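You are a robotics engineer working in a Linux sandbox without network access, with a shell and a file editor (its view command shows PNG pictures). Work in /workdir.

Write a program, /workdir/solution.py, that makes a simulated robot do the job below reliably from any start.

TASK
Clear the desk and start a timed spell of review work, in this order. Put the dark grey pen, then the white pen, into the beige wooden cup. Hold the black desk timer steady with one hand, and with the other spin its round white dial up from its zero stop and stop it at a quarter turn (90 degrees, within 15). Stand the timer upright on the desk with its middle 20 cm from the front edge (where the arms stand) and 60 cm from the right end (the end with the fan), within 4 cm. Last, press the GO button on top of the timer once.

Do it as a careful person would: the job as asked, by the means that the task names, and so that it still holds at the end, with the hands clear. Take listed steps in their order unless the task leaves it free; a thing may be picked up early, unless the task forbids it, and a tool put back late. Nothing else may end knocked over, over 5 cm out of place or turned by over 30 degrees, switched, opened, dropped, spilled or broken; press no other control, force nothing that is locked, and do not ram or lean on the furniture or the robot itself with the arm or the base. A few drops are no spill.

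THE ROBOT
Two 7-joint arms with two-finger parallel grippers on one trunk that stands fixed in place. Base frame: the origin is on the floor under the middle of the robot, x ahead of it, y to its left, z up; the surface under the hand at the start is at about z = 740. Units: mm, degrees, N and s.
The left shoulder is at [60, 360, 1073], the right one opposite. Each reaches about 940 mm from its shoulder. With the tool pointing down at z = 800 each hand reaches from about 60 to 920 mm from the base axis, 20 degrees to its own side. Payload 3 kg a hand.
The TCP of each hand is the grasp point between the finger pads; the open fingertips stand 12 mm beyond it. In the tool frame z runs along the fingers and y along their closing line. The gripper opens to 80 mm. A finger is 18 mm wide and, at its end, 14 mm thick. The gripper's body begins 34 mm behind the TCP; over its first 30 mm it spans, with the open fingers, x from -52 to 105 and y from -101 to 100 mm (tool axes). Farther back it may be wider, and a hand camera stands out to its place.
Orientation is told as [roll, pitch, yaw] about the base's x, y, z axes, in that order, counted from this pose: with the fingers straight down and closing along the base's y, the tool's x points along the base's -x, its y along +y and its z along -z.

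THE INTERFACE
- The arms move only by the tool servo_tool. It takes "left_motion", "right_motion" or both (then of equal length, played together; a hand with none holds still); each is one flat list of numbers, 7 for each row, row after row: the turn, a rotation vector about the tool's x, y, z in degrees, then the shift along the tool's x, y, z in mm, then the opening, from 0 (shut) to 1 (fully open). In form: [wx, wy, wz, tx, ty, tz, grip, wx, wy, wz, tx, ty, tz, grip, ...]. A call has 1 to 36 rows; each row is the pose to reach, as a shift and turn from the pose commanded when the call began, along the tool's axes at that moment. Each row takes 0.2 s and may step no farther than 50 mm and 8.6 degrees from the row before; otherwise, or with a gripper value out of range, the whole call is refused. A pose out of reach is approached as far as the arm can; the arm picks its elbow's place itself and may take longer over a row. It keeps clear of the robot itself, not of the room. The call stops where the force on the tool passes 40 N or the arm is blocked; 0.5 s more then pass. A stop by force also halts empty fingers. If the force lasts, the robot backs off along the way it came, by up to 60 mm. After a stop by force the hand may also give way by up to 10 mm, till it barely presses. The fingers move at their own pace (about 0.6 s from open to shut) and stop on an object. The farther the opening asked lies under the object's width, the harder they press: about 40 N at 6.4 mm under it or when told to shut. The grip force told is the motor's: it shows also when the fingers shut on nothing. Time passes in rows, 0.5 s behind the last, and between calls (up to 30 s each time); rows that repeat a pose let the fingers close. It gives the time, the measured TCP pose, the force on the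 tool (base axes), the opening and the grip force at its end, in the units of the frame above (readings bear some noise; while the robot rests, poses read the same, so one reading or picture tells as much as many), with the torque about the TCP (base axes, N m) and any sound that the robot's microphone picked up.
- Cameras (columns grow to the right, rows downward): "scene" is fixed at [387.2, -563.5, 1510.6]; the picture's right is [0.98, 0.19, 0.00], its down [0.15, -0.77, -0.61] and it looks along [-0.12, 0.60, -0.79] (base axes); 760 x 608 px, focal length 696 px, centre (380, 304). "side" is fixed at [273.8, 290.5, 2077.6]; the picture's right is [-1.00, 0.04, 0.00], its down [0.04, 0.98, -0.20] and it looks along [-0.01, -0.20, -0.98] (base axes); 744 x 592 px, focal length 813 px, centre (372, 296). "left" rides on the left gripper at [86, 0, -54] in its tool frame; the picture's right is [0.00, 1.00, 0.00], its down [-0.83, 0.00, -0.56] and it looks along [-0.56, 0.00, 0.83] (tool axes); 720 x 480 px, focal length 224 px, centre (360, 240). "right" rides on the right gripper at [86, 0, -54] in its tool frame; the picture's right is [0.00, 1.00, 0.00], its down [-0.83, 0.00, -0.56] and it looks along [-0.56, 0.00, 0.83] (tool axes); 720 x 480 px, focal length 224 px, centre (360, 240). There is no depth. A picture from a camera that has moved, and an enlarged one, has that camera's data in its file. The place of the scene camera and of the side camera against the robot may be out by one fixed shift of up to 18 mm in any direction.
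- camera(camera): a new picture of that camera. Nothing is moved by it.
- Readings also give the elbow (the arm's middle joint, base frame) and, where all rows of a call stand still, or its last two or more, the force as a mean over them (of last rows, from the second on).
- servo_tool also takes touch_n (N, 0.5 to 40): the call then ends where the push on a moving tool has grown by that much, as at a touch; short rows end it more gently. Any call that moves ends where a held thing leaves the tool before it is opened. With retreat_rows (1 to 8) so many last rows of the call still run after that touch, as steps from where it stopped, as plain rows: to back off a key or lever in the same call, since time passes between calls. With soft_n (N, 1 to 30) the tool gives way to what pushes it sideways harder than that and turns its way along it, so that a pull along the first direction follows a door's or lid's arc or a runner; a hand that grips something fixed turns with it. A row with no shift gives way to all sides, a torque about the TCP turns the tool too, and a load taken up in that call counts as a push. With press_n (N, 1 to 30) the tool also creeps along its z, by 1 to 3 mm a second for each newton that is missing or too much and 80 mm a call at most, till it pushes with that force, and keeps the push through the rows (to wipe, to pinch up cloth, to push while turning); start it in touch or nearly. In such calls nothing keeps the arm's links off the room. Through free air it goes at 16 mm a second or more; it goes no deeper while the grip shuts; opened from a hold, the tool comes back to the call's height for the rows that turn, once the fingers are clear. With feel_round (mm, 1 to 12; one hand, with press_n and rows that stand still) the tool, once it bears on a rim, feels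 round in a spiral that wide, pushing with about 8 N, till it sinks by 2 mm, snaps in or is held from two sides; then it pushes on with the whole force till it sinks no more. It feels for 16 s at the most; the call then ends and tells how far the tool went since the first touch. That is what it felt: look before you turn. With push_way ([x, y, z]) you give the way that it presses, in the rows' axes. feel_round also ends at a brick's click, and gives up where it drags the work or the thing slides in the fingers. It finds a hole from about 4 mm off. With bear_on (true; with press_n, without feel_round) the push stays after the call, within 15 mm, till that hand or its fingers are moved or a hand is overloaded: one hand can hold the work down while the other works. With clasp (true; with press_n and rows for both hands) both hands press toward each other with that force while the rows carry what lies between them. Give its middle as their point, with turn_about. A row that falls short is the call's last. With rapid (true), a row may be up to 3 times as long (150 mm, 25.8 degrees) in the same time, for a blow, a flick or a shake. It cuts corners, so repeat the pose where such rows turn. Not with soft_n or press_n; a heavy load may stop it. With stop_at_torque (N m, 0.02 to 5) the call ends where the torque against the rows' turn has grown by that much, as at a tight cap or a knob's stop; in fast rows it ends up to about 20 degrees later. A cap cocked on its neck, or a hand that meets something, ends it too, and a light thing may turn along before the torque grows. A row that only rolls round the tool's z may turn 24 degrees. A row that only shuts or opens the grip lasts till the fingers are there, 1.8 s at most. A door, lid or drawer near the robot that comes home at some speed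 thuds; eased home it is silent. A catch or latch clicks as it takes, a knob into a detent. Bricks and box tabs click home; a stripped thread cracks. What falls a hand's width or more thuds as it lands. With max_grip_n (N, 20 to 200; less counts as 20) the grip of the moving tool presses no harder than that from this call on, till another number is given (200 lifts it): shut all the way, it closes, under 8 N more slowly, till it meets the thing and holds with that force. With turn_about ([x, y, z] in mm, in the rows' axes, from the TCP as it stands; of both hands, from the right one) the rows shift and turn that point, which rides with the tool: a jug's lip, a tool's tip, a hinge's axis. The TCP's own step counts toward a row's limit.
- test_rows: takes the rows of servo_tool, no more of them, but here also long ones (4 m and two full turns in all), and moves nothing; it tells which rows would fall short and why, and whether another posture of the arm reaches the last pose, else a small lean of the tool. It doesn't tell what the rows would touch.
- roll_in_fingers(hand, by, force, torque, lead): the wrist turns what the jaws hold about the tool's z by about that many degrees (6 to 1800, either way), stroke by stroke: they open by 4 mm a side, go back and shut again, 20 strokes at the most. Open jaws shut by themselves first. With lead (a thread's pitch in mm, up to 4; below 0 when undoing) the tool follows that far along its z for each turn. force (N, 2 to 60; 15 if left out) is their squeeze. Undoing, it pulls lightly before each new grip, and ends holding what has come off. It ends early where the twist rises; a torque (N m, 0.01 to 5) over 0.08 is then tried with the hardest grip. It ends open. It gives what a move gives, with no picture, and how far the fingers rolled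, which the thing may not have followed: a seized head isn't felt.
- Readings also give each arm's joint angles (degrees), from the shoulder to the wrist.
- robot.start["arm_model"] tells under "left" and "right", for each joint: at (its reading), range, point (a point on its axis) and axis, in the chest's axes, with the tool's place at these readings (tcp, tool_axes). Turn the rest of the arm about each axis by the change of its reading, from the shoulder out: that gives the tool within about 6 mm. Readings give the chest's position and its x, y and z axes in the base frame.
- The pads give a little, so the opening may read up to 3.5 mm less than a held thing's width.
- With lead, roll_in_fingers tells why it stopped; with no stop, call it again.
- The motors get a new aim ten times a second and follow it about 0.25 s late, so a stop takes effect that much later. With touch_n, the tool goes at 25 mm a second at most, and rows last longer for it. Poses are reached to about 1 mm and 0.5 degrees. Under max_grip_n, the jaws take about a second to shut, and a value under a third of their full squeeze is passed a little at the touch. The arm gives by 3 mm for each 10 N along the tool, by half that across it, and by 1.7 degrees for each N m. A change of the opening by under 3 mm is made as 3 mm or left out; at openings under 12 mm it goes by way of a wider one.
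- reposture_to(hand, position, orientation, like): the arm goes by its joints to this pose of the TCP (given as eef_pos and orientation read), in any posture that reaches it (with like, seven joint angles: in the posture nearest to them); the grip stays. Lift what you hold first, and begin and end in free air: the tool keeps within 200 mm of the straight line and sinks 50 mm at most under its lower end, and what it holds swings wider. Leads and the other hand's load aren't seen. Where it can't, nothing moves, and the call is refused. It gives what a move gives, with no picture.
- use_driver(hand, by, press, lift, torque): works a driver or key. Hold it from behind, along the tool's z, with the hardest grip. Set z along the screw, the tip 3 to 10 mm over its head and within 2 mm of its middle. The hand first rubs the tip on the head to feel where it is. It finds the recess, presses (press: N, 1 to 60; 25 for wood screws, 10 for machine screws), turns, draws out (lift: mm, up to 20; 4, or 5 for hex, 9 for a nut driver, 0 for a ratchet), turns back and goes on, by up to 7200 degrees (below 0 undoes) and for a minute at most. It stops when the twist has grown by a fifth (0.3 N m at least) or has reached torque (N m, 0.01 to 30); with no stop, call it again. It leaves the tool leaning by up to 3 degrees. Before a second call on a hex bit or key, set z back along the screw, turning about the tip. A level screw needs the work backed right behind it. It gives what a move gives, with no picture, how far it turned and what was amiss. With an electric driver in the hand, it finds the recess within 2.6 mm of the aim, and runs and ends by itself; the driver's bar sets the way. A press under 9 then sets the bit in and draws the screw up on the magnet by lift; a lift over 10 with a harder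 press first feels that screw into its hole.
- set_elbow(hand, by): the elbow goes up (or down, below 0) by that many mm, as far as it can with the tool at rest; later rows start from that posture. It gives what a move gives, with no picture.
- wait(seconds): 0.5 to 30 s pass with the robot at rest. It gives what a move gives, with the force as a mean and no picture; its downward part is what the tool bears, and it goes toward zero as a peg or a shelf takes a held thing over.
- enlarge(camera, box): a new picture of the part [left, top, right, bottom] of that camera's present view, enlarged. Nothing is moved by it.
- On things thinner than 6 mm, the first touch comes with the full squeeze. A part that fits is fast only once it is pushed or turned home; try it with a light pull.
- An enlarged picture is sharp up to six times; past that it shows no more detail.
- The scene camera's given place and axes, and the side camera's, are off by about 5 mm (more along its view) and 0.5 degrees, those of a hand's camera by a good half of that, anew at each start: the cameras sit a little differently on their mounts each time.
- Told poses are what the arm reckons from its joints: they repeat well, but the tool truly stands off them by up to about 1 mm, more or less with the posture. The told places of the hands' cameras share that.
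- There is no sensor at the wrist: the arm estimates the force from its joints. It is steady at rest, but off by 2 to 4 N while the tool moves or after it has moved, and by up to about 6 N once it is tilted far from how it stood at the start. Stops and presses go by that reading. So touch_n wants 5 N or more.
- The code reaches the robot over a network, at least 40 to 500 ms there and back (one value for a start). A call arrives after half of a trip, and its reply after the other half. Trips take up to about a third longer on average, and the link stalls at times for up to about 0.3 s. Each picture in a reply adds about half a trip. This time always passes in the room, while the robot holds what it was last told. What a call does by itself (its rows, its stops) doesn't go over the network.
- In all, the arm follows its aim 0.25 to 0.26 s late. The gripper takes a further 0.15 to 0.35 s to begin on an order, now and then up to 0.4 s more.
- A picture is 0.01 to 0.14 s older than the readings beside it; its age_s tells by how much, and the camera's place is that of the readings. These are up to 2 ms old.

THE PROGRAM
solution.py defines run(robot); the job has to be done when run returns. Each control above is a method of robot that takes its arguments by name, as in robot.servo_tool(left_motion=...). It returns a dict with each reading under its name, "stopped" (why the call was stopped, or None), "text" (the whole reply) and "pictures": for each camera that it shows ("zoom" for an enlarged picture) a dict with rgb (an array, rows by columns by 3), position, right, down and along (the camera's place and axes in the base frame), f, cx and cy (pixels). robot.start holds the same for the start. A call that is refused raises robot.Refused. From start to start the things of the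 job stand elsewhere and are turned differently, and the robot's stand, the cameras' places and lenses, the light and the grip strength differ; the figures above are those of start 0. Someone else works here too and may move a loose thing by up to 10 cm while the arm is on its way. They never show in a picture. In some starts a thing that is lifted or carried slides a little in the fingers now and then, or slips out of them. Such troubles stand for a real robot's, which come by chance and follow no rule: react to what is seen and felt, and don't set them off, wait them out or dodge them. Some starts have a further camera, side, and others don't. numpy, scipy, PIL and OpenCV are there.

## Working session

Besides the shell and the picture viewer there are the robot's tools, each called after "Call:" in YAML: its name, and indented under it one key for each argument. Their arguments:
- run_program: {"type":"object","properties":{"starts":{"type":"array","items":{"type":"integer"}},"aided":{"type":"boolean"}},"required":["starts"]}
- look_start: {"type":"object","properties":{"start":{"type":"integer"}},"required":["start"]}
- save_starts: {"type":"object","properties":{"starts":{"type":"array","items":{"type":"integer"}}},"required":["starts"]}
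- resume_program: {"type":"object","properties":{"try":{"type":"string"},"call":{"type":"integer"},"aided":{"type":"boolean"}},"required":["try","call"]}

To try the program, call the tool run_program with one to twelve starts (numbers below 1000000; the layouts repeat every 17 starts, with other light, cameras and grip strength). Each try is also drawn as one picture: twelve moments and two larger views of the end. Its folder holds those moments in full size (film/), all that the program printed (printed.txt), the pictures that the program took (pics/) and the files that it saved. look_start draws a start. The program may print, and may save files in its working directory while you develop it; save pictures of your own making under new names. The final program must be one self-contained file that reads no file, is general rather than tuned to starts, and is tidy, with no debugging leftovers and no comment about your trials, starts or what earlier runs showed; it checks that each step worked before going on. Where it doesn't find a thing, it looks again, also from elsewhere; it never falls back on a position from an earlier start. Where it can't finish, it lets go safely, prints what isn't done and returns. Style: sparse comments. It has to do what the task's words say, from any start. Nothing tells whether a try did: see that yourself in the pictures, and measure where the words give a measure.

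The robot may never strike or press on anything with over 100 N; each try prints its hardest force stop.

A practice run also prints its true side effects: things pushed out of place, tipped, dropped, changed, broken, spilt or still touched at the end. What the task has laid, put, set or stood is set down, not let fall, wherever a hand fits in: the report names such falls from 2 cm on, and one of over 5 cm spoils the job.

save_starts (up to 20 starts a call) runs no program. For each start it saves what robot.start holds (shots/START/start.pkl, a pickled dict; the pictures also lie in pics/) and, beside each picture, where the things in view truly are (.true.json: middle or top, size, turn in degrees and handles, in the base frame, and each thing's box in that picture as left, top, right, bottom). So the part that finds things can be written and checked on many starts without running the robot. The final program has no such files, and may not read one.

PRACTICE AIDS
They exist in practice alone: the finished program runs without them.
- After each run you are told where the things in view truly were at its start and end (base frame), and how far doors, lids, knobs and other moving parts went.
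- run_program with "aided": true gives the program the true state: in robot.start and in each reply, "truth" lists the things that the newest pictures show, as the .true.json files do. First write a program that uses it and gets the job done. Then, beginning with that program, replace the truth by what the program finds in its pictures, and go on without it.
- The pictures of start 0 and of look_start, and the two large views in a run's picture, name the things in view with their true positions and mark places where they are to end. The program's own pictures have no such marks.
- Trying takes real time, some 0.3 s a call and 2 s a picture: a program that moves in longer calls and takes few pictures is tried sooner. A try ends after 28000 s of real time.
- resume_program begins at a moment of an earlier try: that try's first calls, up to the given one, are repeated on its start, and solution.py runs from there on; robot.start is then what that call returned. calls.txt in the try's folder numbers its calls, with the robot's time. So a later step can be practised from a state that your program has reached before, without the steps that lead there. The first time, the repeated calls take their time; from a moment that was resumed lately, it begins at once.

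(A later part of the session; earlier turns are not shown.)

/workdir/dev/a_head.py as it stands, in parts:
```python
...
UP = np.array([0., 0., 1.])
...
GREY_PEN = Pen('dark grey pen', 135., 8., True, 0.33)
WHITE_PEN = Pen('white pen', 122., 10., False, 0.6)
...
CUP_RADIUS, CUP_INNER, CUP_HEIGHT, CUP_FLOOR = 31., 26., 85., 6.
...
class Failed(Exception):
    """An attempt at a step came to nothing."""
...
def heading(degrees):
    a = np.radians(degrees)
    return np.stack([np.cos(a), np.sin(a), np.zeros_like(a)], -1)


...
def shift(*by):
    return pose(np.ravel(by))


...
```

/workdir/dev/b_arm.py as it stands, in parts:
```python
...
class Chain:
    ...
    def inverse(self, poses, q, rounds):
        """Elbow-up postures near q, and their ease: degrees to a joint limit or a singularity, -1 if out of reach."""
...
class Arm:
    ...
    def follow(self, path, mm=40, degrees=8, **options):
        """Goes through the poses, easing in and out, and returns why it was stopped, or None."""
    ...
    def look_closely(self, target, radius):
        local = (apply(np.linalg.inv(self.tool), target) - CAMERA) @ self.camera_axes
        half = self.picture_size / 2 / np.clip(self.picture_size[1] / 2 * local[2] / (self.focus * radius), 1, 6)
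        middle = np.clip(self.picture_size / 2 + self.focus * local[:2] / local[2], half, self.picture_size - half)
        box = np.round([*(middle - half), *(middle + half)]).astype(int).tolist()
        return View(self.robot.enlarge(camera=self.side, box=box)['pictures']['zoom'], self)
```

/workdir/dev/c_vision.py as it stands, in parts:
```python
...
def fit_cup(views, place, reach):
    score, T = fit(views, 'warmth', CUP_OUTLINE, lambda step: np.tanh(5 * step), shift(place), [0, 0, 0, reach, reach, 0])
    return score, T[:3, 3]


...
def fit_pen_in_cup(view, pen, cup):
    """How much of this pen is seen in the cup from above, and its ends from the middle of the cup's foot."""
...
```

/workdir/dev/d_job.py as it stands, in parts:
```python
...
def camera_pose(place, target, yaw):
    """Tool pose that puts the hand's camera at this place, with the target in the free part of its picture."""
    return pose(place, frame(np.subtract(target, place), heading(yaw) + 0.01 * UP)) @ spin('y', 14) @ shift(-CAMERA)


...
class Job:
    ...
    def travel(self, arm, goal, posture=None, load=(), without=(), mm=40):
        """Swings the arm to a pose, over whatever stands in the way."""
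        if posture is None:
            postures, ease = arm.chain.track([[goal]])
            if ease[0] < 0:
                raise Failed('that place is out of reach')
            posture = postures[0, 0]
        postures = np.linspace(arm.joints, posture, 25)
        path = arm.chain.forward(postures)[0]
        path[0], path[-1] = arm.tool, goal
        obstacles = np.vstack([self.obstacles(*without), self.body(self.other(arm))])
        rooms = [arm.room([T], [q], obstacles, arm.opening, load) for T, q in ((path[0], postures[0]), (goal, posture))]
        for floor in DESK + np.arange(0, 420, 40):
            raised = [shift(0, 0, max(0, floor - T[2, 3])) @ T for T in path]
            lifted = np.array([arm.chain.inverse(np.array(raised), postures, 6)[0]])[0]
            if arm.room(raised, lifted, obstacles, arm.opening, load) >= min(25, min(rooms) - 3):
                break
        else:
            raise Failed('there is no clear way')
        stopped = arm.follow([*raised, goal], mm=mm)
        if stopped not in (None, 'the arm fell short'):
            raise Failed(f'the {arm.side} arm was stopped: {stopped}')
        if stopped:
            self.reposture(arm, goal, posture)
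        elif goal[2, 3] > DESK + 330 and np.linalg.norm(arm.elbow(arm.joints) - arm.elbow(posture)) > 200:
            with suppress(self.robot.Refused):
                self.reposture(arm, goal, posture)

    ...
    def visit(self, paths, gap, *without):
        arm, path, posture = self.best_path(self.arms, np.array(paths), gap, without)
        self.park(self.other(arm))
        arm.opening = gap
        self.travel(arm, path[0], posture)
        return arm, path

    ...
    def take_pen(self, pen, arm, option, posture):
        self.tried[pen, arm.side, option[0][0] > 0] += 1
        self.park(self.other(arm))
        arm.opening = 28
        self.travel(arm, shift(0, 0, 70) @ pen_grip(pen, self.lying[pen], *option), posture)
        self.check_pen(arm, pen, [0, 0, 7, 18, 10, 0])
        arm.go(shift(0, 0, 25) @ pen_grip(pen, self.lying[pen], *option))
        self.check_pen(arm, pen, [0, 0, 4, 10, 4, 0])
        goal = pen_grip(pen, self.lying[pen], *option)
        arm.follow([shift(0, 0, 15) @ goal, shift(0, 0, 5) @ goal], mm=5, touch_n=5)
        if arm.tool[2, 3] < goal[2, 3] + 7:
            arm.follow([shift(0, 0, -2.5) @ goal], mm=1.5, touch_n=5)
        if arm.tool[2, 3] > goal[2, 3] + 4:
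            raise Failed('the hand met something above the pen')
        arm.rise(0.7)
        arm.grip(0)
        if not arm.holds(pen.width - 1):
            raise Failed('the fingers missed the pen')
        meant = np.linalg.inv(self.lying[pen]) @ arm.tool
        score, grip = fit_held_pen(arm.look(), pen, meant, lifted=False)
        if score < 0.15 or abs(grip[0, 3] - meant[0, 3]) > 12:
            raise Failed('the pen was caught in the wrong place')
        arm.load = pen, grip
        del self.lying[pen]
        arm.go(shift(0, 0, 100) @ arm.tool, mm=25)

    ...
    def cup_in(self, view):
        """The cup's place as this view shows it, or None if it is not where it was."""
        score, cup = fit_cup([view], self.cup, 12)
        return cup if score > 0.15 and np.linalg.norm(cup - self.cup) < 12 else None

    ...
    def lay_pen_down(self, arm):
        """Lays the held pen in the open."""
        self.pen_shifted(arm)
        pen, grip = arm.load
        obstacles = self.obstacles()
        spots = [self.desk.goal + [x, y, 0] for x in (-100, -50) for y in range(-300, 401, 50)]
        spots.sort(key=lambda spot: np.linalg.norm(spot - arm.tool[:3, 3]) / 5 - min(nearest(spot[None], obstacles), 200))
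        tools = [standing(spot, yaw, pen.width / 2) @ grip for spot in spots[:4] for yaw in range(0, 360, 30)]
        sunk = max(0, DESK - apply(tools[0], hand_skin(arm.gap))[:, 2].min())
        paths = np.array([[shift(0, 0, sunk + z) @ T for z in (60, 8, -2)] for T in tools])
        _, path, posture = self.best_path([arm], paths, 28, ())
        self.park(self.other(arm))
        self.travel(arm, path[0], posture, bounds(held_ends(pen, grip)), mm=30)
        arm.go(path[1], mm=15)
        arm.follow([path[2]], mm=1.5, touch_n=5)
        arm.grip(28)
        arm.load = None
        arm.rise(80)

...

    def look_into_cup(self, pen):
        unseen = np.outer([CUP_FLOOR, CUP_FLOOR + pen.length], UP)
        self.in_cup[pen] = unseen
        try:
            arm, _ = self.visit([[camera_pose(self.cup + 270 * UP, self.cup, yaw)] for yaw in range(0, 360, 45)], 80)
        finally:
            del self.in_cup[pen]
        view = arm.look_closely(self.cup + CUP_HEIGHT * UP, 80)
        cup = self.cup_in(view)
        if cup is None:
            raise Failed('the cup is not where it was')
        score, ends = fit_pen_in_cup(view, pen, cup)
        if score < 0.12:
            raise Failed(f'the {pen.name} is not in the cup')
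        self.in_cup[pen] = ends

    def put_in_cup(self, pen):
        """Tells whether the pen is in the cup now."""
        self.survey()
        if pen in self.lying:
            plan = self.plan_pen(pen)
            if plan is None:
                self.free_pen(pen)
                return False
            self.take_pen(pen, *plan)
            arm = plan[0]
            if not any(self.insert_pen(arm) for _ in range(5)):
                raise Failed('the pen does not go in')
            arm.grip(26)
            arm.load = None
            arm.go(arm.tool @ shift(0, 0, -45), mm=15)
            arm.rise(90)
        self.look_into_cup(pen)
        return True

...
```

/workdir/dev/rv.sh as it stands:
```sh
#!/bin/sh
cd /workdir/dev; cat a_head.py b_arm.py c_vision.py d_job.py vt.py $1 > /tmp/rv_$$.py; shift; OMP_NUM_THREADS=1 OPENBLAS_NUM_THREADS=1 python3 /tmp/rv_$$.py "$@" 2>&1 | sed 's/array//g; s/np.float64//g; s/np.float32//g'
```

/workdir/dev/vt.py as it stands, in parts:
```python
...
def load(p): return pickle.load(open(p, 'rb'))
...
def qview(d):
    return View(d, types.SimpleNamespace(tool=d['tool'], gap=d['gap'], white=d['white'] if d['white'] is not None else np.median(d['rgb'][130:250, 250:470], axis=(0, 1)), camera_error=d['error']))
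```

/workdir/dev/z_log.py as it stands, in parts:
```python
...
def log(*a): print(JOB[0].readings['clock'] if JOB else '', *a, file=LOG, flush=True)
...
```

View /workdir/v/incup.png

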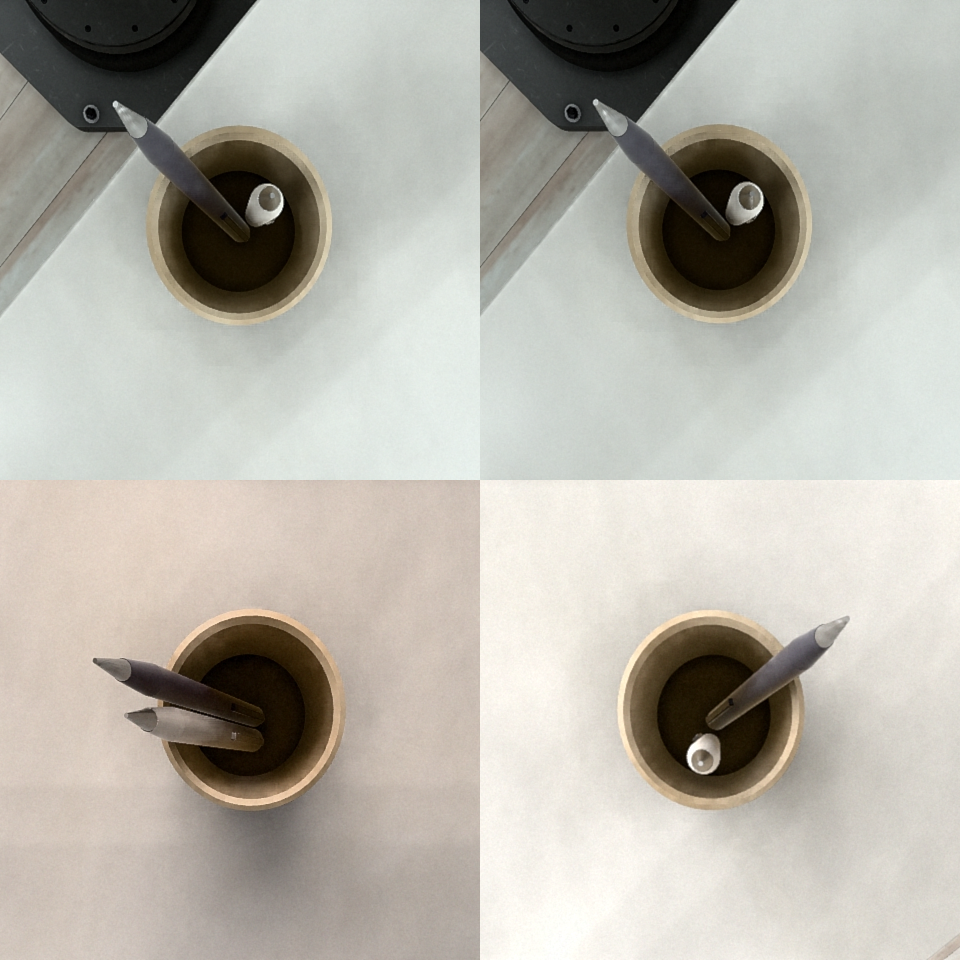

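```bash
cd /workdir; grep -v "find_clutter\|find_cup\|find_timer" runs/018_start16/log.txt | sed -n 1,75p | cut -c1-175; grep -l "left the tool" runs/*/log.txt runs/*/printed.txt 2>/dev/null | wc -l; grep -H "STOP.*left the tool" runs/01[4-8]*/log.txt | cut -c1-200;  grep -c "slipped" runs/01[4-8]*/printed.txt
```

```text
0.0 > put_in_cup dark grey pen
4.5 q1 camera_error [-0.5  0.6 -1.9]
4.5 q2 camera_error [ 1.7  0.3 -1.4]
4.5 q2 find_desk (np.float64(335.0), np.float64(-647.0))
4.5 q3 fit_lying_pen 135.0 0.62 [384.3 435.4] 110 [ 3.5  2.7  0.  -0.3]
4.5 q3 fit_lying_pen 122.0 0.39 [391.5 442. ] 109 [ 754.6 -145.2    0.   -26.6]
4.5 q4 fit_lying_pen 135.0 0.00 [ 672.4 -509.8] -6 
4.5 q4 fit_lying_pen 122.0 0.27 [ 681.8 -501.2] -5 [ 192.8 -166.4    0.    38.8]
4.5 q5 fit_lying_pen 135.0 0.00 [ 509.8 -325.3] 137 
4.5 q5 fit_lying_pen 122.0 0.85 [ 504.2 -316.1] -43 [-1.9  0.8  0.   0.5]
4.5 > take_pen dark grey pen left (24, 30) 
16.3 q6 fit_lying_pen 135.0 0.72 [386.4 436.8] 110 [ 4.1  0.2  0.  -0.2]
18.2 q7 fit_lying_pen 135.0 0.70 [386.3 436.7] 110 [ 4.1  0.3  0.  -0.2]
24.6 q8 fit_held_pen 0.53 [0.4 0.7 0.2] [ 4.  -0.   2.3]
26.9 > insert_pen left
26.9 q9 fit_held_pen 0.58 [-0.   0.4 -0. ] [3.8 0.2 2.8]
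26.9 STOP servo_tool stopped in row 6 (left hand): the held thing left the tool; the comman None [array([461.4, 331.5, 886.2])]
26.9 HEARD thud None
29.4 TROUBLE insert_pen it slipped out of the fingers [array([461.4, 331.5, 886.2]), array([ 340. , -719.9, 1139.6])] [0.0, 80.1] [array([  7.,   7.,   7., 141., -34.,  61., -
29.4 > let_go
31.1 > lay_pen_down left
31.1 TROUBLE lay_pen_down the pen is no longer in the fingers [array([461.4, 331.4, 886.3]), array([ 339.9, -719.8, 1139.6])] [0.0, 80.1] [array([  7.,   7.,   7., 141., -34.,
35.4 > put_in_cup dark grey pen
42.4 q12 fit_lying_pen 135.0 0.48 [415.6 399.4] 86 [3.2 3.6 0.  0.1]
42.4 q12 fit_lying_pen 122.0 0.25 [427.3 398.3] -94 
42.4 q13 fit_lying_pen 135.0 0.00 [ 506.6 -330.9] 137 
42.4 q13 fit_lying_pen 122.0 0.89 [ 504.6 -316.5] -43 [-1.3  0.8  0.   0.6]
42.4 > take_pen dark grey pen left (24, 30) 
53.6 q14 fit_lying_pen 135.0 0.60 [417.7 400.2] 87 [4.1 1.6 0.  0.6]
55.5 q15 fit_lying_pen 135.0 0.56 [417.8 401. ] 87 [4.9 1.5 0.  0.5]
62.6 q16 fit_held_pen 0.36 [-3.  -3.1 -1.7] [ 1.3 -3.7  0.7]
62.6 STOP servo_tool stopped in row 5 (left hand): the held thing left the tool; the comman None [array([414.9, 357.4, 832.2])]
64.5 TROUBLE take_pen it slipped out of the fingers [array([414.9, 357.4, 832.2]), array([ 339.8, -719.7, 1138.7])] [0.0, 80.1] [array([ -2.,   3.,   9., 157., -58.,  36., -34
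64.5 > let_go
66.2 > lay_pen_down left
66.2 TROUBLE lay_pen_down the pen is no longer in the fingers [array([414.9, 357.4, 832.3]), array([ 339.5, -719.9, 1138.8])] [0.0, 80.1] [array([ -2.,   3.,   9., 157., -58.,
69.3 > put_in_cup dark grey pen
75.4 q19 fit_lying_pen 135.0 0.40 [412.9 391.4] 87 [-0.9  6.   0.  -0.8]
75.4 q19 fit_lying_pen 122.0 0.36 [403.8 392.9] -94 [-702.8 -147.5    0.   -49.8]
75.4 q20 fit_lying_pen 135.0 0.20 [ 492.3 -317.7] -44 
75.4 q20 fit_lying_pen 122.0 0.87 [ 505.1 -316.7] -44 [-0.8  1.   0.   0.5]
75.4 q21 fit_lying_pen 135.0 0.00 [ 677.3 -510.9] 174 
75.4 q21 fit_lying_pen 122.0 0.29 [ 677.1 -501.7] -5 [ 188.9 -166.4    0.    38.5]
75.4 q22 fit_lying_pen 135.0 0.10 [ 758.3 -346.7] 4 
75.4 q22 fit_lying_pen 122.0 0.24 [ 753.1 -352.4] 4 
75.4 q23 fit_lying_pen 135.0 0.13 [ 772.4 -417.1] -12 
75.4 q23 fit_lying_pen 122.0 0.15 [ 764.3 -421.3] 171 
75.4 q24 fit_lying_pen 135.0 0.00 [705.8 490.1] -150 
75.4 q24 fit_lying_pen 122.0 0.59 [712.4 483.9] -149 [-588.4 -582.9    0.    74.8]
75.4 > take_pen dark grey pen left (24, 30) 
88.0 q25 fit_lying_pen 135.0 0.59 [419.8 393.4] 88 [ 1.4 -0.8  0.  -0.2]
89.8 q26 fit_lying_pen 135.0 0.61 [420.1 393.7] 88 [ 1.7 -1.   0.  -0.3]
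96.2 q27 fit_held_pen 0.52 [-0.4 -0.3 -0.3] [-1.9 -1.3 -1.1]
98.5 > insert_pen left
98.5 q28 fit_held_pen 0.56 [ 3.6  0.3 -6.7] [-0.7 -0.4 -3. ]
98.5 STOP servo_tool stopped in row 21 (left hand): the held thing left the tool; the comma None [array([481.3, 179.6, 916. ])]
104.1 TROUBLE insert_pen it slipped out of the fingers [array([481.3, 179.6, 916. ]), array([ 340.5, -720.2, 1140. ])] [0.0, 80.1] [array([ -1.,  19.,  18., 118.,  14.,  80., 
104.1 > let_go
105.7 > lay_pen_down left
105.7 TROUBLE lay_pen_down the pen is no longer in the fingers [array([481.4, 179.8, 915.9]), array([ 340.6, -720.1, 1140. ])] [0.0, 80.1] [array([ -1.,  19.,  18., 118.,  14.
109.6 > put_in_cup dark grey pen
115.9 q31 fit_lying_pen 135.0 0.61 [431.  217.2] -48 [-2.2 -2.1  0.  -0.4]
115.9 q31 fit_lying_pen 122.0 0.39 [426.8 208.3] -49 [-448.2  286.9    0.    -4.9]
115.9 q32 fit_lying_pen 135.0 0.00 [ 510.6 -325.9] 137 
115.9 q32 fit_lying_pen 122.0 0.86 [ 504.8 -316.6] -43 [-1.1  0.9  0.   0.5]
115.9 > take_pen dark grey pen right (24, 30) 
128.1 q33 fit_lying_pen 135.0 0.55 [434.1 215.8] -48 [ 1.  -0.7  0.  -0.3]
129.9 q34 fit_lying_pen 135.0 0.53 [434.  216.1] -48 [ 0.7 -0.6  0.  -0.4]
136.4 q35 fit_held_pen 0.54 [-0.4 -0.  -0.3] [-0.4 -0.3 -0.2]
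138.7 > insert_pen right
138.7 q36 fit_held_pen 0.74 [-32.8  -1.4  40.1] [ 3.8 -0.4 -2.3]
145.5 q37 fit_held_pen 0.54 [0.  1.8 0. ] [ 3.9  0.8 -2.3]
149.4 q38 fit_cup 0.31 [-0.1 -1.5] [-2.9 -0.8]
152.4 q39 fit_cup 0.35 [ 1.2 -1.6] [-1.6 -1. ]
155.8 q40 fit_cup 0.36 [ 1.5 -1.5] [-1.3 -0.8]
14
runs/014_start0/log.txt:282.4 STOP servo_tool stopped in row 7 (left hand): the held thing left the tool; the commanded pose is now the  [array([475.9, 246.7, 855.7])]
runs/014_start0/log.txt:459.5 STOP servo_tool stopped in row 7 (left hand): the held thing left the tool; the commanded pose is now the  [array([ 432.9,  123.3, 1147.2])]
runs/015_start6/log.txt:21.5 STOP servo_tool stopped in row 5 (left hand): the held thing left the tool; the commanded pose is now the  [array([444.1, 181. , 827.8])]
runs/016_start11/log.txt:110.5 STOP servo_tool stopped in row 21 (right hand): the held thing left the tool; the comm None [array([ 369.7, -182.5,  928.2])]
runs/016_start9/log.txt:33.2 STOP servo_tool stopped in row 7 (right hand): the held thing left the tool; the comma None [array([369.3, 206.1, 855.2])]
runs/018_start14/log.txt:30.0 STOP servo_tool stopped in row 5 (left hand): the held thing left the tool; the comman None [array([492.4, 402.8, 817.4])]
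runs/018_start16/log.txt:26.9 STOP servo_tool stopped in row 6 (left hand): the held thing left the tool; the comman None [array([461.4, 331.5, 886.2])]
runs/018_start16/log.txt:62.6 STOP servo_tool stopped in row 5 (left hand): the held thing left the tool; the comman None [array([414.9, 357.4, 832.2])]
runs/018_start16/log.txt:98.5 STOP servo_tool stopped in row 21 (left hand): the held thing left the tool; the comma None [array([481.3, 179.6, 916. ])]
runs/014_start0/printed.txt:2
runs/015_start1/printed.txt:0
runs/015_start2/printed.txt:0
runs/015_start3/printed.txt:0
runs/015_start4/printed.txt:0
runs/015_start5/printed.txt:0
runs/015_start6/printed.txt:1
runs/016_start10/printed.txt:0
runs/016_start11/printed.txt:1
runs/016_start25/printed.txt:0
runs/016_start7/printed.txt:0
runs/016_start8/printed.txt:0
runs/016_start9/printed.txt:1
runs/017_start12/printed.txt:0
runs/017_start4/printed.txt:0
runs/018_start13/printed.txt:0
runs/018_start14/printed.txt:1
runs/018_start15/printed.txt:0
runs/018_start16/printed.txt:3
runs/018_start4/printed.txt:0
```

```bash
cd /workdir; python3 - <<'E'
import glob,re
for f in sorted(glob.glob('runs/01[4-8]*/log.txt')):
    L=open(f).read().splitlines()
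    out=[]
    for a,b,c,d in zip(L,L[1:],L[2:],L[3:]):
        if 'fit_cup' in c and 'find_timer' in d: out.append((a[:40],b[:40],c[:60]))
    big=[l[:70] for l in L if 'fit_held_pen' in l and max(abs(float(x)) for x in re.search(r'\[(.*?)\]',l).group(1).split())>4]
    print(f[5:-8], out); print('     ',[re.sub(r'\s+',' ',b.split('fit_held_pen')[0]+b.split('[')[1]) for b in big])
E
```

```text
014_start0 [('26.4 q8 fit_held_pen 0.57 [-0.   0.3 -0.', '32.7 q9 fit_held_pen 0.52 [-0.   2.6 -0.', '32.7 q10 fit_cup 0.00 [-15.1  -7.3] [-16.1  -7.8]'), ('41.9 q13 fit_held_pen 0.60 [-0.  -3.4  0', '50.3 q14 fit_held_pen 0.55 [0.  2.7 0. ]', '50.3 q15 fit_cup 0.01 [-14.5  -9.8] [-15.5 -10.1]'), ('57.1 q18 fit_held_pen 0.59 [-0. -2. -0.]', '65.2 q19 fit_held_pen 0.50 [-0.  2. -0.]', '65.2 q20 fit_cup 0.01 [-13.3 -12.6] [-14.  -13.1]'), ('131.8 q36 fit_held_pen 0.41 [-0.   0.4  ', '141.7 q37 fit_held_pen 0.47 [ 0.  -1.2 -', '141.7 q38 fit_cup 0.00 [-22. -22.] [-23.  -22.4]'), ('153.1 q41 fit_held_pen 0.42 [-0.   0.2  ', '162.7 q42 fit_held_pen 0.44 [-0.  -0.6 -', '162.7 q43 fit_cup 0.00 [-22. -22.] [-23.  -22.1]'), ('171.7 q46 fit_held_pen 0.43 [-2.3  1.1  ', '181.7 q47 fit_held_pen 0.46 [ 1.2 -1.  -', '181.7 q48 fit_cup 0.01 [-10.4 -18. ] [-11.2 -18.6]'), ('190.5 q51 fit_held_pen 0.40 [-0.   0.2  ', '200.2 q52 fit_held_pen 0.48 [-0.   0.4  ', '200.2 q53 fit_cup 0.01 [-20.  -18.9] [-21.1 -19.3]'), ('209.0 q56 fit_held_pen 0.45 [-0.   0.1  ', '218.9 q57 fit_held_pen 0.47 [-0.  -0.7 -', '218.9 q58 fit_cup 0.01 [-19.8 -17.4] [-20.8 -17.5]'), ('323.3 q76 fit_held_pen 0.52 [ 0.  -0.1  ', '326.2 q77 fit_held_pen 0.43 [ 0.   0.1 -', '326.2 q78 fit_cup 0.02 [-10.5 -12.1] [-11.7 -12.4]'), ('337.1 q81 fit_held_pen 0.38 [-0.   0.1 -', '347.0 q82 fit_held_pen 0.47 [ 1.8 -0.3 -', '347.0 q83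 fit_cup 0.01 [-6.  -8.3] [-7.7 -8.6]'), ('356.0 q86 fit_held_pen 0.23 [-0.  -0.8  ', '365.9 q87 fit_held_pen 0.41 [ 0.   1.3 -', '365.9 q88 fit_cup 0.00 [-15.5  -5.6] [-16.8  -5.9]'), ('374.7 q91 fit_held_pen 0.27 [-0.  -1.3  ', '384.4 q92 fit_held_pen 0.40 [ 0.   0.8 -', '384.4 q93 fit_cup 0.03 [-18.9 -13.1] [-20.2 -13.4]'), ('444.9 q103 fit_held_pen 0.35 [ 0.  -2.4 ', '450.7 q104 fit_held_pen 0.37 [-0.   2.1 ', '450.7 q105 fit_cup 0.17 [ 2.2 -1.8] [ 1.4 -2.3]')]
      ['72.0 q23 -6.3 -2.2 9.6] ', '171.7 q46 -2.3 1.1 6.2] ', '323.3 q75 4.4 0.6 -8.7] ', '347.0 q82 1.8 -0.3 -4.5] ']
015_start1 []
      []
015_start2 []
      ['34.3 q10 1.7 0.2 -7.6] ']
015_start3 []
      ['37.4 q13 2.7 -2.8 -5. ] ']
015_start4 []
      ['92.8 q23 3.9 -0.2 -7.5] ']
015_start5 []
      []
015_start6 []
      ['115.3 q27 1.6 0.3 15.8] ', '124.3 q28 -3.2 -2.2 -13. ] ']
016_start10 []
      ['33.7 q9 0. -4.1 0. ] ']
016_start11 []
      []
016_start25 []
      []
016_start7 []
      []
016_start8 []
      ['38.5 q9 2.7 -0.5 -5.1] ', '104.9 q22 -20.1 -1.4 24.4] ']
016_start9 []
      ['87.2 q18 -4.1 0.8 6.4] ']
017_start12 []
      []
017_start4 []
      ['171.4 q40 4.5 -2. -8.8] ']
018_start13 [('95.7 q25 fit_held_pen 0.48 [0.  0.4 0. ]', '99.4 q26 fit_cup 0.45 [-0.5 -0.2] [ 0.1 ', '102.2 q27 fit_cup 0.38 [1.  0.9] [ 1.5 -1.2]')]
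      ['91.9 q23 3.1 -0.1 -5.8] ']
018_start14 []
      ['158.2 q29 3.1 1.9 -5.8] ']
018_start15 []
      []
018_start16 []
      ['98.5 q28 3.6 0.3 -6.7] ', '138.7 q36 -32.8 -1.4 40.1] ']
018_start4 []
      ['94.7 q23 3.2 1. -6.1] ']
```

```bash
cd /workdir/dev; cat > v23.py <<'E'
res={'grey+':[], 'white+':[], 'white-':[]}
for run in sorted(glob.glob('/workdir/runs/01[4-8]*')):
    for f in sorted(glob.glob(run+'/q*look_into_cup.pkl')):
        d=load(f); v=qview(d); cup=fit_cup([v], d['cup'], 12)[1]
        K=d['truth']; w='pen122' in K and K['pen122']['centre'][2]>780
        if w: res['white+'].append(round(float(fit_pen_in_cup(v,WHITE_PEN,cup)[0]),2))
        else:
            res['white-'].append(round(float(fit_pen_in_cup(v,WHITE_PEN,cup)[0]),2)); res['grey+'].append(round(float(fit_pen_in_cup(v,GREY_PEN,cup)[0]),2))
for k in res: print(k, sorted(res[k]))
E
sh rv.sh v23.py
```

```text
grey+ [0.2, 0.32, 0.33, 0.34, 0.34, 0.35, 0.35, 0.37, 0.37, 0.38, 0.38, 0.41, 0.44, 0.5, 0.5, 0.5, 0.51, 0.52, 0.56, 0.58]
white+ [0.09, 0.15, 0.16, 0.17, 0.33, 0.33, 0.34, 0.35, 0.36, 0.37, 0.37, 0.44, 0.45, 0.46, 0.48, 0.48, 0.52, 0.52, 0.52, 0.53, 0.55]
white- [-0.01, -0.0, -0.0, -0.0, -0.0, 0.0, -0.0, -0.0, -0.0, -0.0, 0.01, 0.01, 0.01, 0.01, 0.01, 0.02, 0.02, 0.02, 0.03, 0.04]
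```

```bash
cd /workdir; grep -n -B1 -A2 "o.get('stopped')" runs/015_start4/solution.py | cut -c1-200; paste <(cut -d' ' -f1,2,4 runs/015_start4/calls.txt) <(cut -d' ' -f1,2,4 runs/018_start4/calls.txt) | awk '{d1=$2-p1; d2=$5-p2; p1=$2; p2=$5; if ((d1-d2)^2>0.2) print $0, d1, d2}'; wc -l runs/015_start4/calls.txt runs/018_start4/calls.txt
```

```text
1343-                COUNT[0] += 1; pickle.dump(d, open('q%03d_%s.pkl' % (COUNT[0], fr.f_code.co_name), 'wb'))
1344:            elif o.get('stopped') and 'touch_n' not in k:
1345-                log('STOP', name, o['stopped'][:90], [np.array(o[a + '_eef_pos']) for a in ('left', 'right') if a + '_motion' in k])
1346-            return o
67 118.0 servo_tool	67 119.2 servo_tool 2.7 1.8
68 123.3 servo_tool	68 125.2 servo_tool 5.3 6
69 126.3 servo_tool	69 128.9 servo_tool 3 3.7
73 137.5 servo_tool	73 139.6 servo_tool 3.6 2.9
83 153.9 servo_tool	83 155.5 servo_tool 1.8 1.3
96 182.2 servo_tool	96 185.0 servo_tool 1.2 1.8
 130 runs/015_start4/calls.txt
 130 runs/018_start4/calls.txt
 260 total
```

```bash
cd /workdir; cat > solution.py <<'E'
def run(robot):
    print(robot.start.get('stopped'), robot.start['left_force'], robot.start['right_force'], robot.start['left_eef_pos'], robot.start['right_eef_pos'])
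E
sed -n '8,30p;40,50p;104,130p' runs/015_start4/calls.txt | tr '\n' ';'
```

```text
8 12.4 s servo_tool;9 15.8 s servo_tool;10 15.9 s camera;11 17.6 s servo_tool;12 17.7 s camera;13 20.0 s servo_tool;14 21.9 s servo_tool;15 22.7 s servo_tool;16 24.1 s servo_tool;17 24.2 s camera;18 26.4 s servo_tool;19 26.5 s camera;20 34.4 s servo_tool;21 34.5 s camera;22 38.3 s servo_tool;23 38.4 s camera;24 41.5 s servo_tool;25 41.6 s camera;26 44.7 s servo_tool;27 44.8 s camera;28 46.1 s servo_tool;29 47.9 s servo_tool;30 49.5 s servo_tool;40 72.9 s servo_tool;41 77.7 s servo_tool;42 77.8 s camera;43 79.5 s servo_tool;44 79.6 s camera;45 81.6 s servo_tool;46 83.4 s servo_tool;47 84.2 s servo_tool;48 85.4 s servo_tool;49 85.5 s camera;50 87.7 s servo_tool;104 197.2 s enlarge;105 198.7 s servo_tool;106 203.2 s servo_tool;107 207.1 s servo_tool;108 207.2 s camera;109 210.7 s servo_tool;110 210.8 s camera;111 213.1 s servo_tool;112 214.7 s servo_tool;113 217.7 s servo_tool;114 220.6 s servo_tool;115 220.7 s camera;116 220.9 s camera;117 225.5 s servo_tool;118 229.0 s servo_tool;119 229.1 s camera;120 229.3 s enlarge;121 231.7 s servo_tool;122 231.8 s camera;123 233.4 s servo_tool;124 233.6 s camera;125 236.7 s servo_tool;126 238.3 s servo_tool;127 241.9 s servo_tool;128 245.2 s servo_tool;129 245.3 s camera;130 245.5 s camera;
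```

Call:
resume_program:
  try: "015_start4"
  call: 81

```text
start 4: the program ran to its end; ended at 152 s after 0 calls; force stops 2, the hardest at 40 N; side effects: none; picture: runs/019_start4/film.png
truly, at the start (base frame, mm): pen middle [401.0, 390.0, 744.0], turned 96.0 degrees; wooden pen cup middle [468.0, -346.0, 782.0], turned -132.0 degrees; pen middle [384.0, -97.0, 745.0], turned 148.0 degrees; desk timer middle [540.0, -24.0, 782.0], turned -107.0 degrees; timer dial middle [522.0, 11.0, 784.0], turned to 0.0 degrees (shut 0.0, open 300.0); desk front strip top [420.0, 200.0, 740.0], turned -90.0 degrees; timer start button middle [531.0, -53.0, 823.0], slid to -0.0 (shut 0.0, open 2.0); right arrow key middle [724.0, 210.0, 746.0], slid to -0.0 (shut 0.0, open 1.0); up arrow key middle [741.0, 233.0, 747.0], slid to -0.0 (shut 0.0, open 1.0); right shift key middle [743.0, 211.0, 747.0], slid to -0.0 (shut 0.0, open 1.0); note sheet middle [702.0, 319.0, 749.0], its own corners [[685.0, 211.0, 743.0], [803.0, 276.0, 752.0], [719.0, 427.0, 752.0], [602.0, 361.0, 741.0]], 100% lying open; mouse back button middle [766.0, 129.0, 767.0], slid to -0.0 (shut 0.0, open 1.0); booklet middle [693.0, 332.0, 747.0], its own corners [[689.0, 206.0, 743.0], [696.0, 210.0, 745.0], [584.0, 388.0, 740.0], [578.0, 384.0, 740.0]], 52% lying open; enter key middle [762.0, 218.0, 748.0], slid to -0.0 (shut 0.0, open 1.0); quote key middle [759.0, 244.0, 748.0], slid to -0.0 (shut 0.0, open 1.0); mouse forward button middle [781.0, 132.0, 767.0], slid to -0.0 (shut 0.0, open 1.0)
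truly, at the end (base frame, mm): pen middle [464.0, -362.0, 811.0], turned 82.0 degrees; wooden pen cup middle [468.0, -346.0, 782.0], turned -132.0 degrees; pen middle [461.0, -348.0, 799.0], turned -118.0 degrees; desk timer middle [540.0, -24.0, 782.0], turned -107.0 degrees; timer dial middle [522.0, 11.0, 784.0], turned to 0.0 degrees (shut 0.0, open 300.0); desk front strip top [420.0, 200.0, 740.0], turned -90.0 degrees; timer start button middle [531.0, -53.0, 823.0], slid to -0.0 (shut 0.0, open 2.0); computer mouse middle [775.0, 106.0, 758.0], turned -77.0 degrees; mouse back button middle [766.0, 129.0, 767.0], slid to -0.0 (shut 0.0, open 1.0); mouse forward button middle [781.0, 132.0, 767.0], slid to -0.0 (shut 0.0, open 1.0); right mouse button middle [810.0, 89.0, 763.0], slid to -0.0 (shut 0.0, open 1.0); left mouse button middle [805.0, 110.0, 771.0], slid to -0.0 (shut 0.0, open 1.0); scroll wheel middle [813.0, 98.0, 762.0], turned to 0.0 degrees (shut 0.0, open 360.0); right arrow key middle [724.0, 210.0, 746.0], slid to -0.0 (shut 0.0, open 1.0); right shift key middle [743.0, 211.0, 747.0], slid to -0.0 (shut 0.0, open 1.0); highlighter middle [855.0, -190.0, 749.0], turned -75.0 degrees
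truly, parts that move: timer dial turns from 0 (shut) to 300 (open) degrees: 0 at the start, 0 to 0 on the way, 0 at the end; timer start button slides from 0 (shut) to 2 (open) mm: -0 at the start, -0 to -0 on the way, -0 at the end; right arrow key slides from 0 (shut) to 1 (open) mm: -0 at the start, -0 to -0 on the way, -0 at the end; up arrow key slides from 0 (shut) to 1 (open) mm: -0 at the start, -0 to -0 on the way, -0 at the end; right shift key slides from 0 (shut) to 1 (open) mm: -0 at the start, -0 to -0 on the way, -0 at the end; mouse back button slides from 0 (shut) to 1 (open) mm: -0 at the start, -0 to -0 on the way, -0 at the end; enter key slides from 0 (shut) to 1 (open) mm: -0 at the start, -0 to -0 on the way, -0 at the end; quote key slides from 0 (shut) to 1 (open) mm: -0 at the start, -0 to -0 on the way, -0 at the end
None [-0.7, -1.6, 0.7] [0.5, -0.2, 0.1] [530.7, -57.9, 799.6] [340.4, -720.2, 1141.2]
```

Call:
resume_program:
  try: "015_start4"
  call: 14

```text
start 4: the program ran to its end; ended at 22 s after 0 calls; force stops 1, the hardest at 40 N; side effects: none; picture: runs/020_start4/film.png
truly, at the start (base frame, mm): pen middle [401.0, 390.0, 744.0], turned 96.0 degrees; wooden pen cup middle [468.0, -346.0, 782.0], turned -132.0 degrees; pen middle [384.0, -97.0, 745.0], turned 148.0 degrees; desk timer middle [540.0, -24.0, 782.0], turned -107.0 degrees; timer dial middle [522.0, 11.0, 784.0], turned to 0.0 degrees (shut 0.0, open 300.0); desk front strip top [420.0, 200.0, 740.0], turned -90.0 degrees; timer start button middle [531.0, -53.0, 823.0], slid to -0.0 (shut 0.0, open 2.0); right arrow key middle [724.0, 210.0, 746.0], slid to -0.0 (shut 0.0, open 1.0); up arrow key middle [741.0, 233.0,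 747.0], slid to -0.0 (shut 0.0, open 1.0); right shift key middle [743.0, 211.0, 747.0], slid to -0.0 (shut 0.0, open 1.0); note sheet middle [702.0, 319.0, 749.0], its own corners [[685.0, 211.0, 743.0], [803.0, 276.0, 752.0], [719.0, 427.0, 752.0], [602.0, 361.0, 741.0]], 100% lying open; mouse back button middle [766.0, 129.0, 767.0], slid to -0.0 (shut 0.0, open 1.0); booklet middle [693.0, 332.0, 747.0], its own corners [[689.0, 206.0, 743.0], [696.0, 210.0, 745.0], [584.0, 388.0, 740.0], [578.0, 384.0, 740.0]], 52% lying open; enter key middle [762.0, 218.0, 748.0], slid to -0.0 (shut 0.0, open 1.0); quote key middle [759.0, 244.0, 748.0], slid to -0.0 (shut 0.0, open 1.0); mouse forward button middle [781.0, 132.0, 767.0], slid to -0.0 (shut 0.0, open 1.0)
truly, at the end (base frame, mm): pen middle [401.0, 390.0, 744.0], turned 96.0 degrees; wooden pen cup middle [468.0, -346.0, 782.0], turned -132.0 degrees; pen middle [384.0, -97.0, 745.0], turned 148.0 degrees; desk timer middle [540.0, -24.0, 782.0], turned -107.0 degrees; timer dial middle [522.0, 11.0, 784.0], turned to 0.0 degrees (shut 0.0, open 300.0); desk front strip top [420.0, 200.0, 740.0], turned -90.0 degrees; timer start button middle [531.0, -53.0, 823.0], slid to -0.0 (shut 0.0, open 2.0); booklet middle [693.0, 332.0, 747.0], its own corners [[689.0, 206.0, 743.0], [696.0, 210.0, 745.0], [584.0, 388.0, 740.0], [578.0, 384.0, 740.0]], 52% lying open; note sheet middle [702.0, 319.0, 749.0], its own corners [[685.0, 211.0, 743.0], [803.0, 276.0, 752.0], [719.0, 427.0, 752.0], [602.0, 361.0, 741.0]], 100% lying open; function key middle [703.0, 439.0, 746.0], slid to -0.0 (shut 0.0, open 1.0); control key middle [702.0, 460.0, 746.0], slid to -0.0 (shut 0.0, open 1.0); letter z key middle [724.0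, 422.0, 747.0], slid to -0.0 (shut 0.0, open 1.0); left shift key middle [721.0, 453.0, 747.0], slid to -0.0 (shut 0.0, open 1.0); letter f key middle [747.0, 376.0, 748.0], slid to -0.0 (shut 0.0, open 1.0); letter d key middle [746.0, 395.0, 748.0], slid to -0.0 (shut 0.0, open 1.0); letter s key middle [744.0, 414.0, 748.0], slid to -0.0 (shut 0.0, open 1.0)
truly, parts that move: timer dial turns from 0 (shut) to 300 (open) degrees: 0 at the start, 0 to 0 on the way, 0 at the end; timer start button slides from 0 (shut) to 2 (open) mm: -0 at the start, -0 to -0 on the way, -0 at the end; right arrow key slides from 0 (shut) to 1 (open) mm: -0 at the start, -0 to -0 on the way, -0 at the end; up arrow key slides from 0 (shut) to 1 (open) mm: -0 at the start, -0 to -0 on the way, -0 at the end; right shift key slides from 0 (shut) to 1 (open) mm: -0 at the start, -0 to -0 on the way, -0 at the end; mouse back button slides from 0 (shut) to 1 (open) mm: -0 at the start, -0 to -0 on the way, -0 at the end; enter key slides from 0 (shut) to 1 (open) mm: -0 at the start, -0 to -0 on the way, -0 at the end; quote key slides from 0 (shut) to 1 (open) mm: -0 at the start, -0 to -0 on the way, -0 at the end
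stopped in row 7 (left hand): the force on the tool passed its limit at 40 N (the readings are from after the stop); the commanded pose is now the measured one [-0.5, 0.0, -1.1] [-0.6, -0.6, 0.3] [406.9, 348.3, 755.1] [342.1, -720.0, 1138.1]
```

```bash
cd /workdir/dev; cat ed.py; cp d_job.py old_d_job3.py; python3 - <<'E'
from ed import *
s=open('d_job.py').read()
def rep(a,b):
    global s
    assert s.count(a)==1,(s.count(a),a)
    s=s.replace(a,b)
rep("""            raised = [shift(0, 0, max(0, floor - T[2, 3])) @ T for T in path]
            lifted = np.array([arm.chain.inverse(np.array(raised), postures, 6)[0]])[0]
""","""            raised = np.array([shift(0, 0, max(0, floor - T[2, 3])) @ T for T in path])
            lifted = arm.chain.inverse(raised, postures, 6)[0]
""")
rep("arm.follow([shift(0, 0, -2.5) @ goal], mm=1.5, touch_n=5)","arm.follow([shift(0, 0, -2.5) @ goal], mm=0.6, touch_n=5)")
rep("arm.follow([path[2]], mm=1.5, touch_n=5)","arm.follow([path[2]], mm=0.6, touch_n=5)")
a=s.index("    def look_into_cup(self, pen):"); b=s.index("    def put_in_cup(self, pen):")
s=s[:a]+'''    def view_of_cup(self, pen, aside):
        target = self.cup + CUP_HEIGHT * UP
        poses = [[camera_pose(target + 185 * UP + aside * heading(yaw), target, yaw)] for yaw in range(0, 360, 45)]
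        # Till it is seen, the pen counts as an upright obstacle.
        self.in_cup[pen] = np.outer([CUP_FLOOR, CUP_FLOOR + pen.length], UP)
        try:
            return self.visit(poses, 80)[0].look_closely(target, 80)
        finally:
            del self.in_cup[pen]

    def look_into_cup(self, pen):
        """Looks from above and, since a pen that points at the camera hardly shows, if need be from aside."""
        best = 0.08, None
        for aside in (0, 90):
            view = self.view_of_cup(pen, aside)
            cup = self.cup_in(view)
            if cup is None:
                raise Failed('the cup is not where it was')
            best = max(best, fit_pen_in_cup(view, pen, cup), key=first)
            if best[0] > 0.25:
                break
        if best[1] is None:
            raise Failed(f'the {pen.name} is not in the cup')
        self.in_cup[pen] = best[1]

'''+s[b:]
open('d_job.py','w').write(s)
E
awk 'length>120{print FILENAME": "FNR": "length}' a_head.py b_arm.py c_vision.py d_job.py | wc -l; awk 'length>130{print FILENAME": "FNR": "length}' a_head.py b_arm.py c_vision.py d_job.py
sh build.sh a_head.py b_arm.py c_vision.py d_job.py z_log.py; cd /tmp; python3 -c "import sys; sys.path.insert(0,'/workdir'); import solution"
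```

```text
def sub(s, a, b):
    assert s.count(a) == 1, (s.count(a), a)
    return s.replace(a, b)
def cut(s, a, b, new):
    i = s.index(a); j = s.index(b, i) if b else len(s)
    return s[:i] + new + s[j:]
def rd(p): return open('/workdir/dev/' + p).read()
def wr(p, s): open('/workdir/dev/' + p, 'w').write(s)
33
c_vision.py: 283: 138
c_vision.py: 324: 135
d_job.py: 426: 133
d_job.py: 440: 132
```

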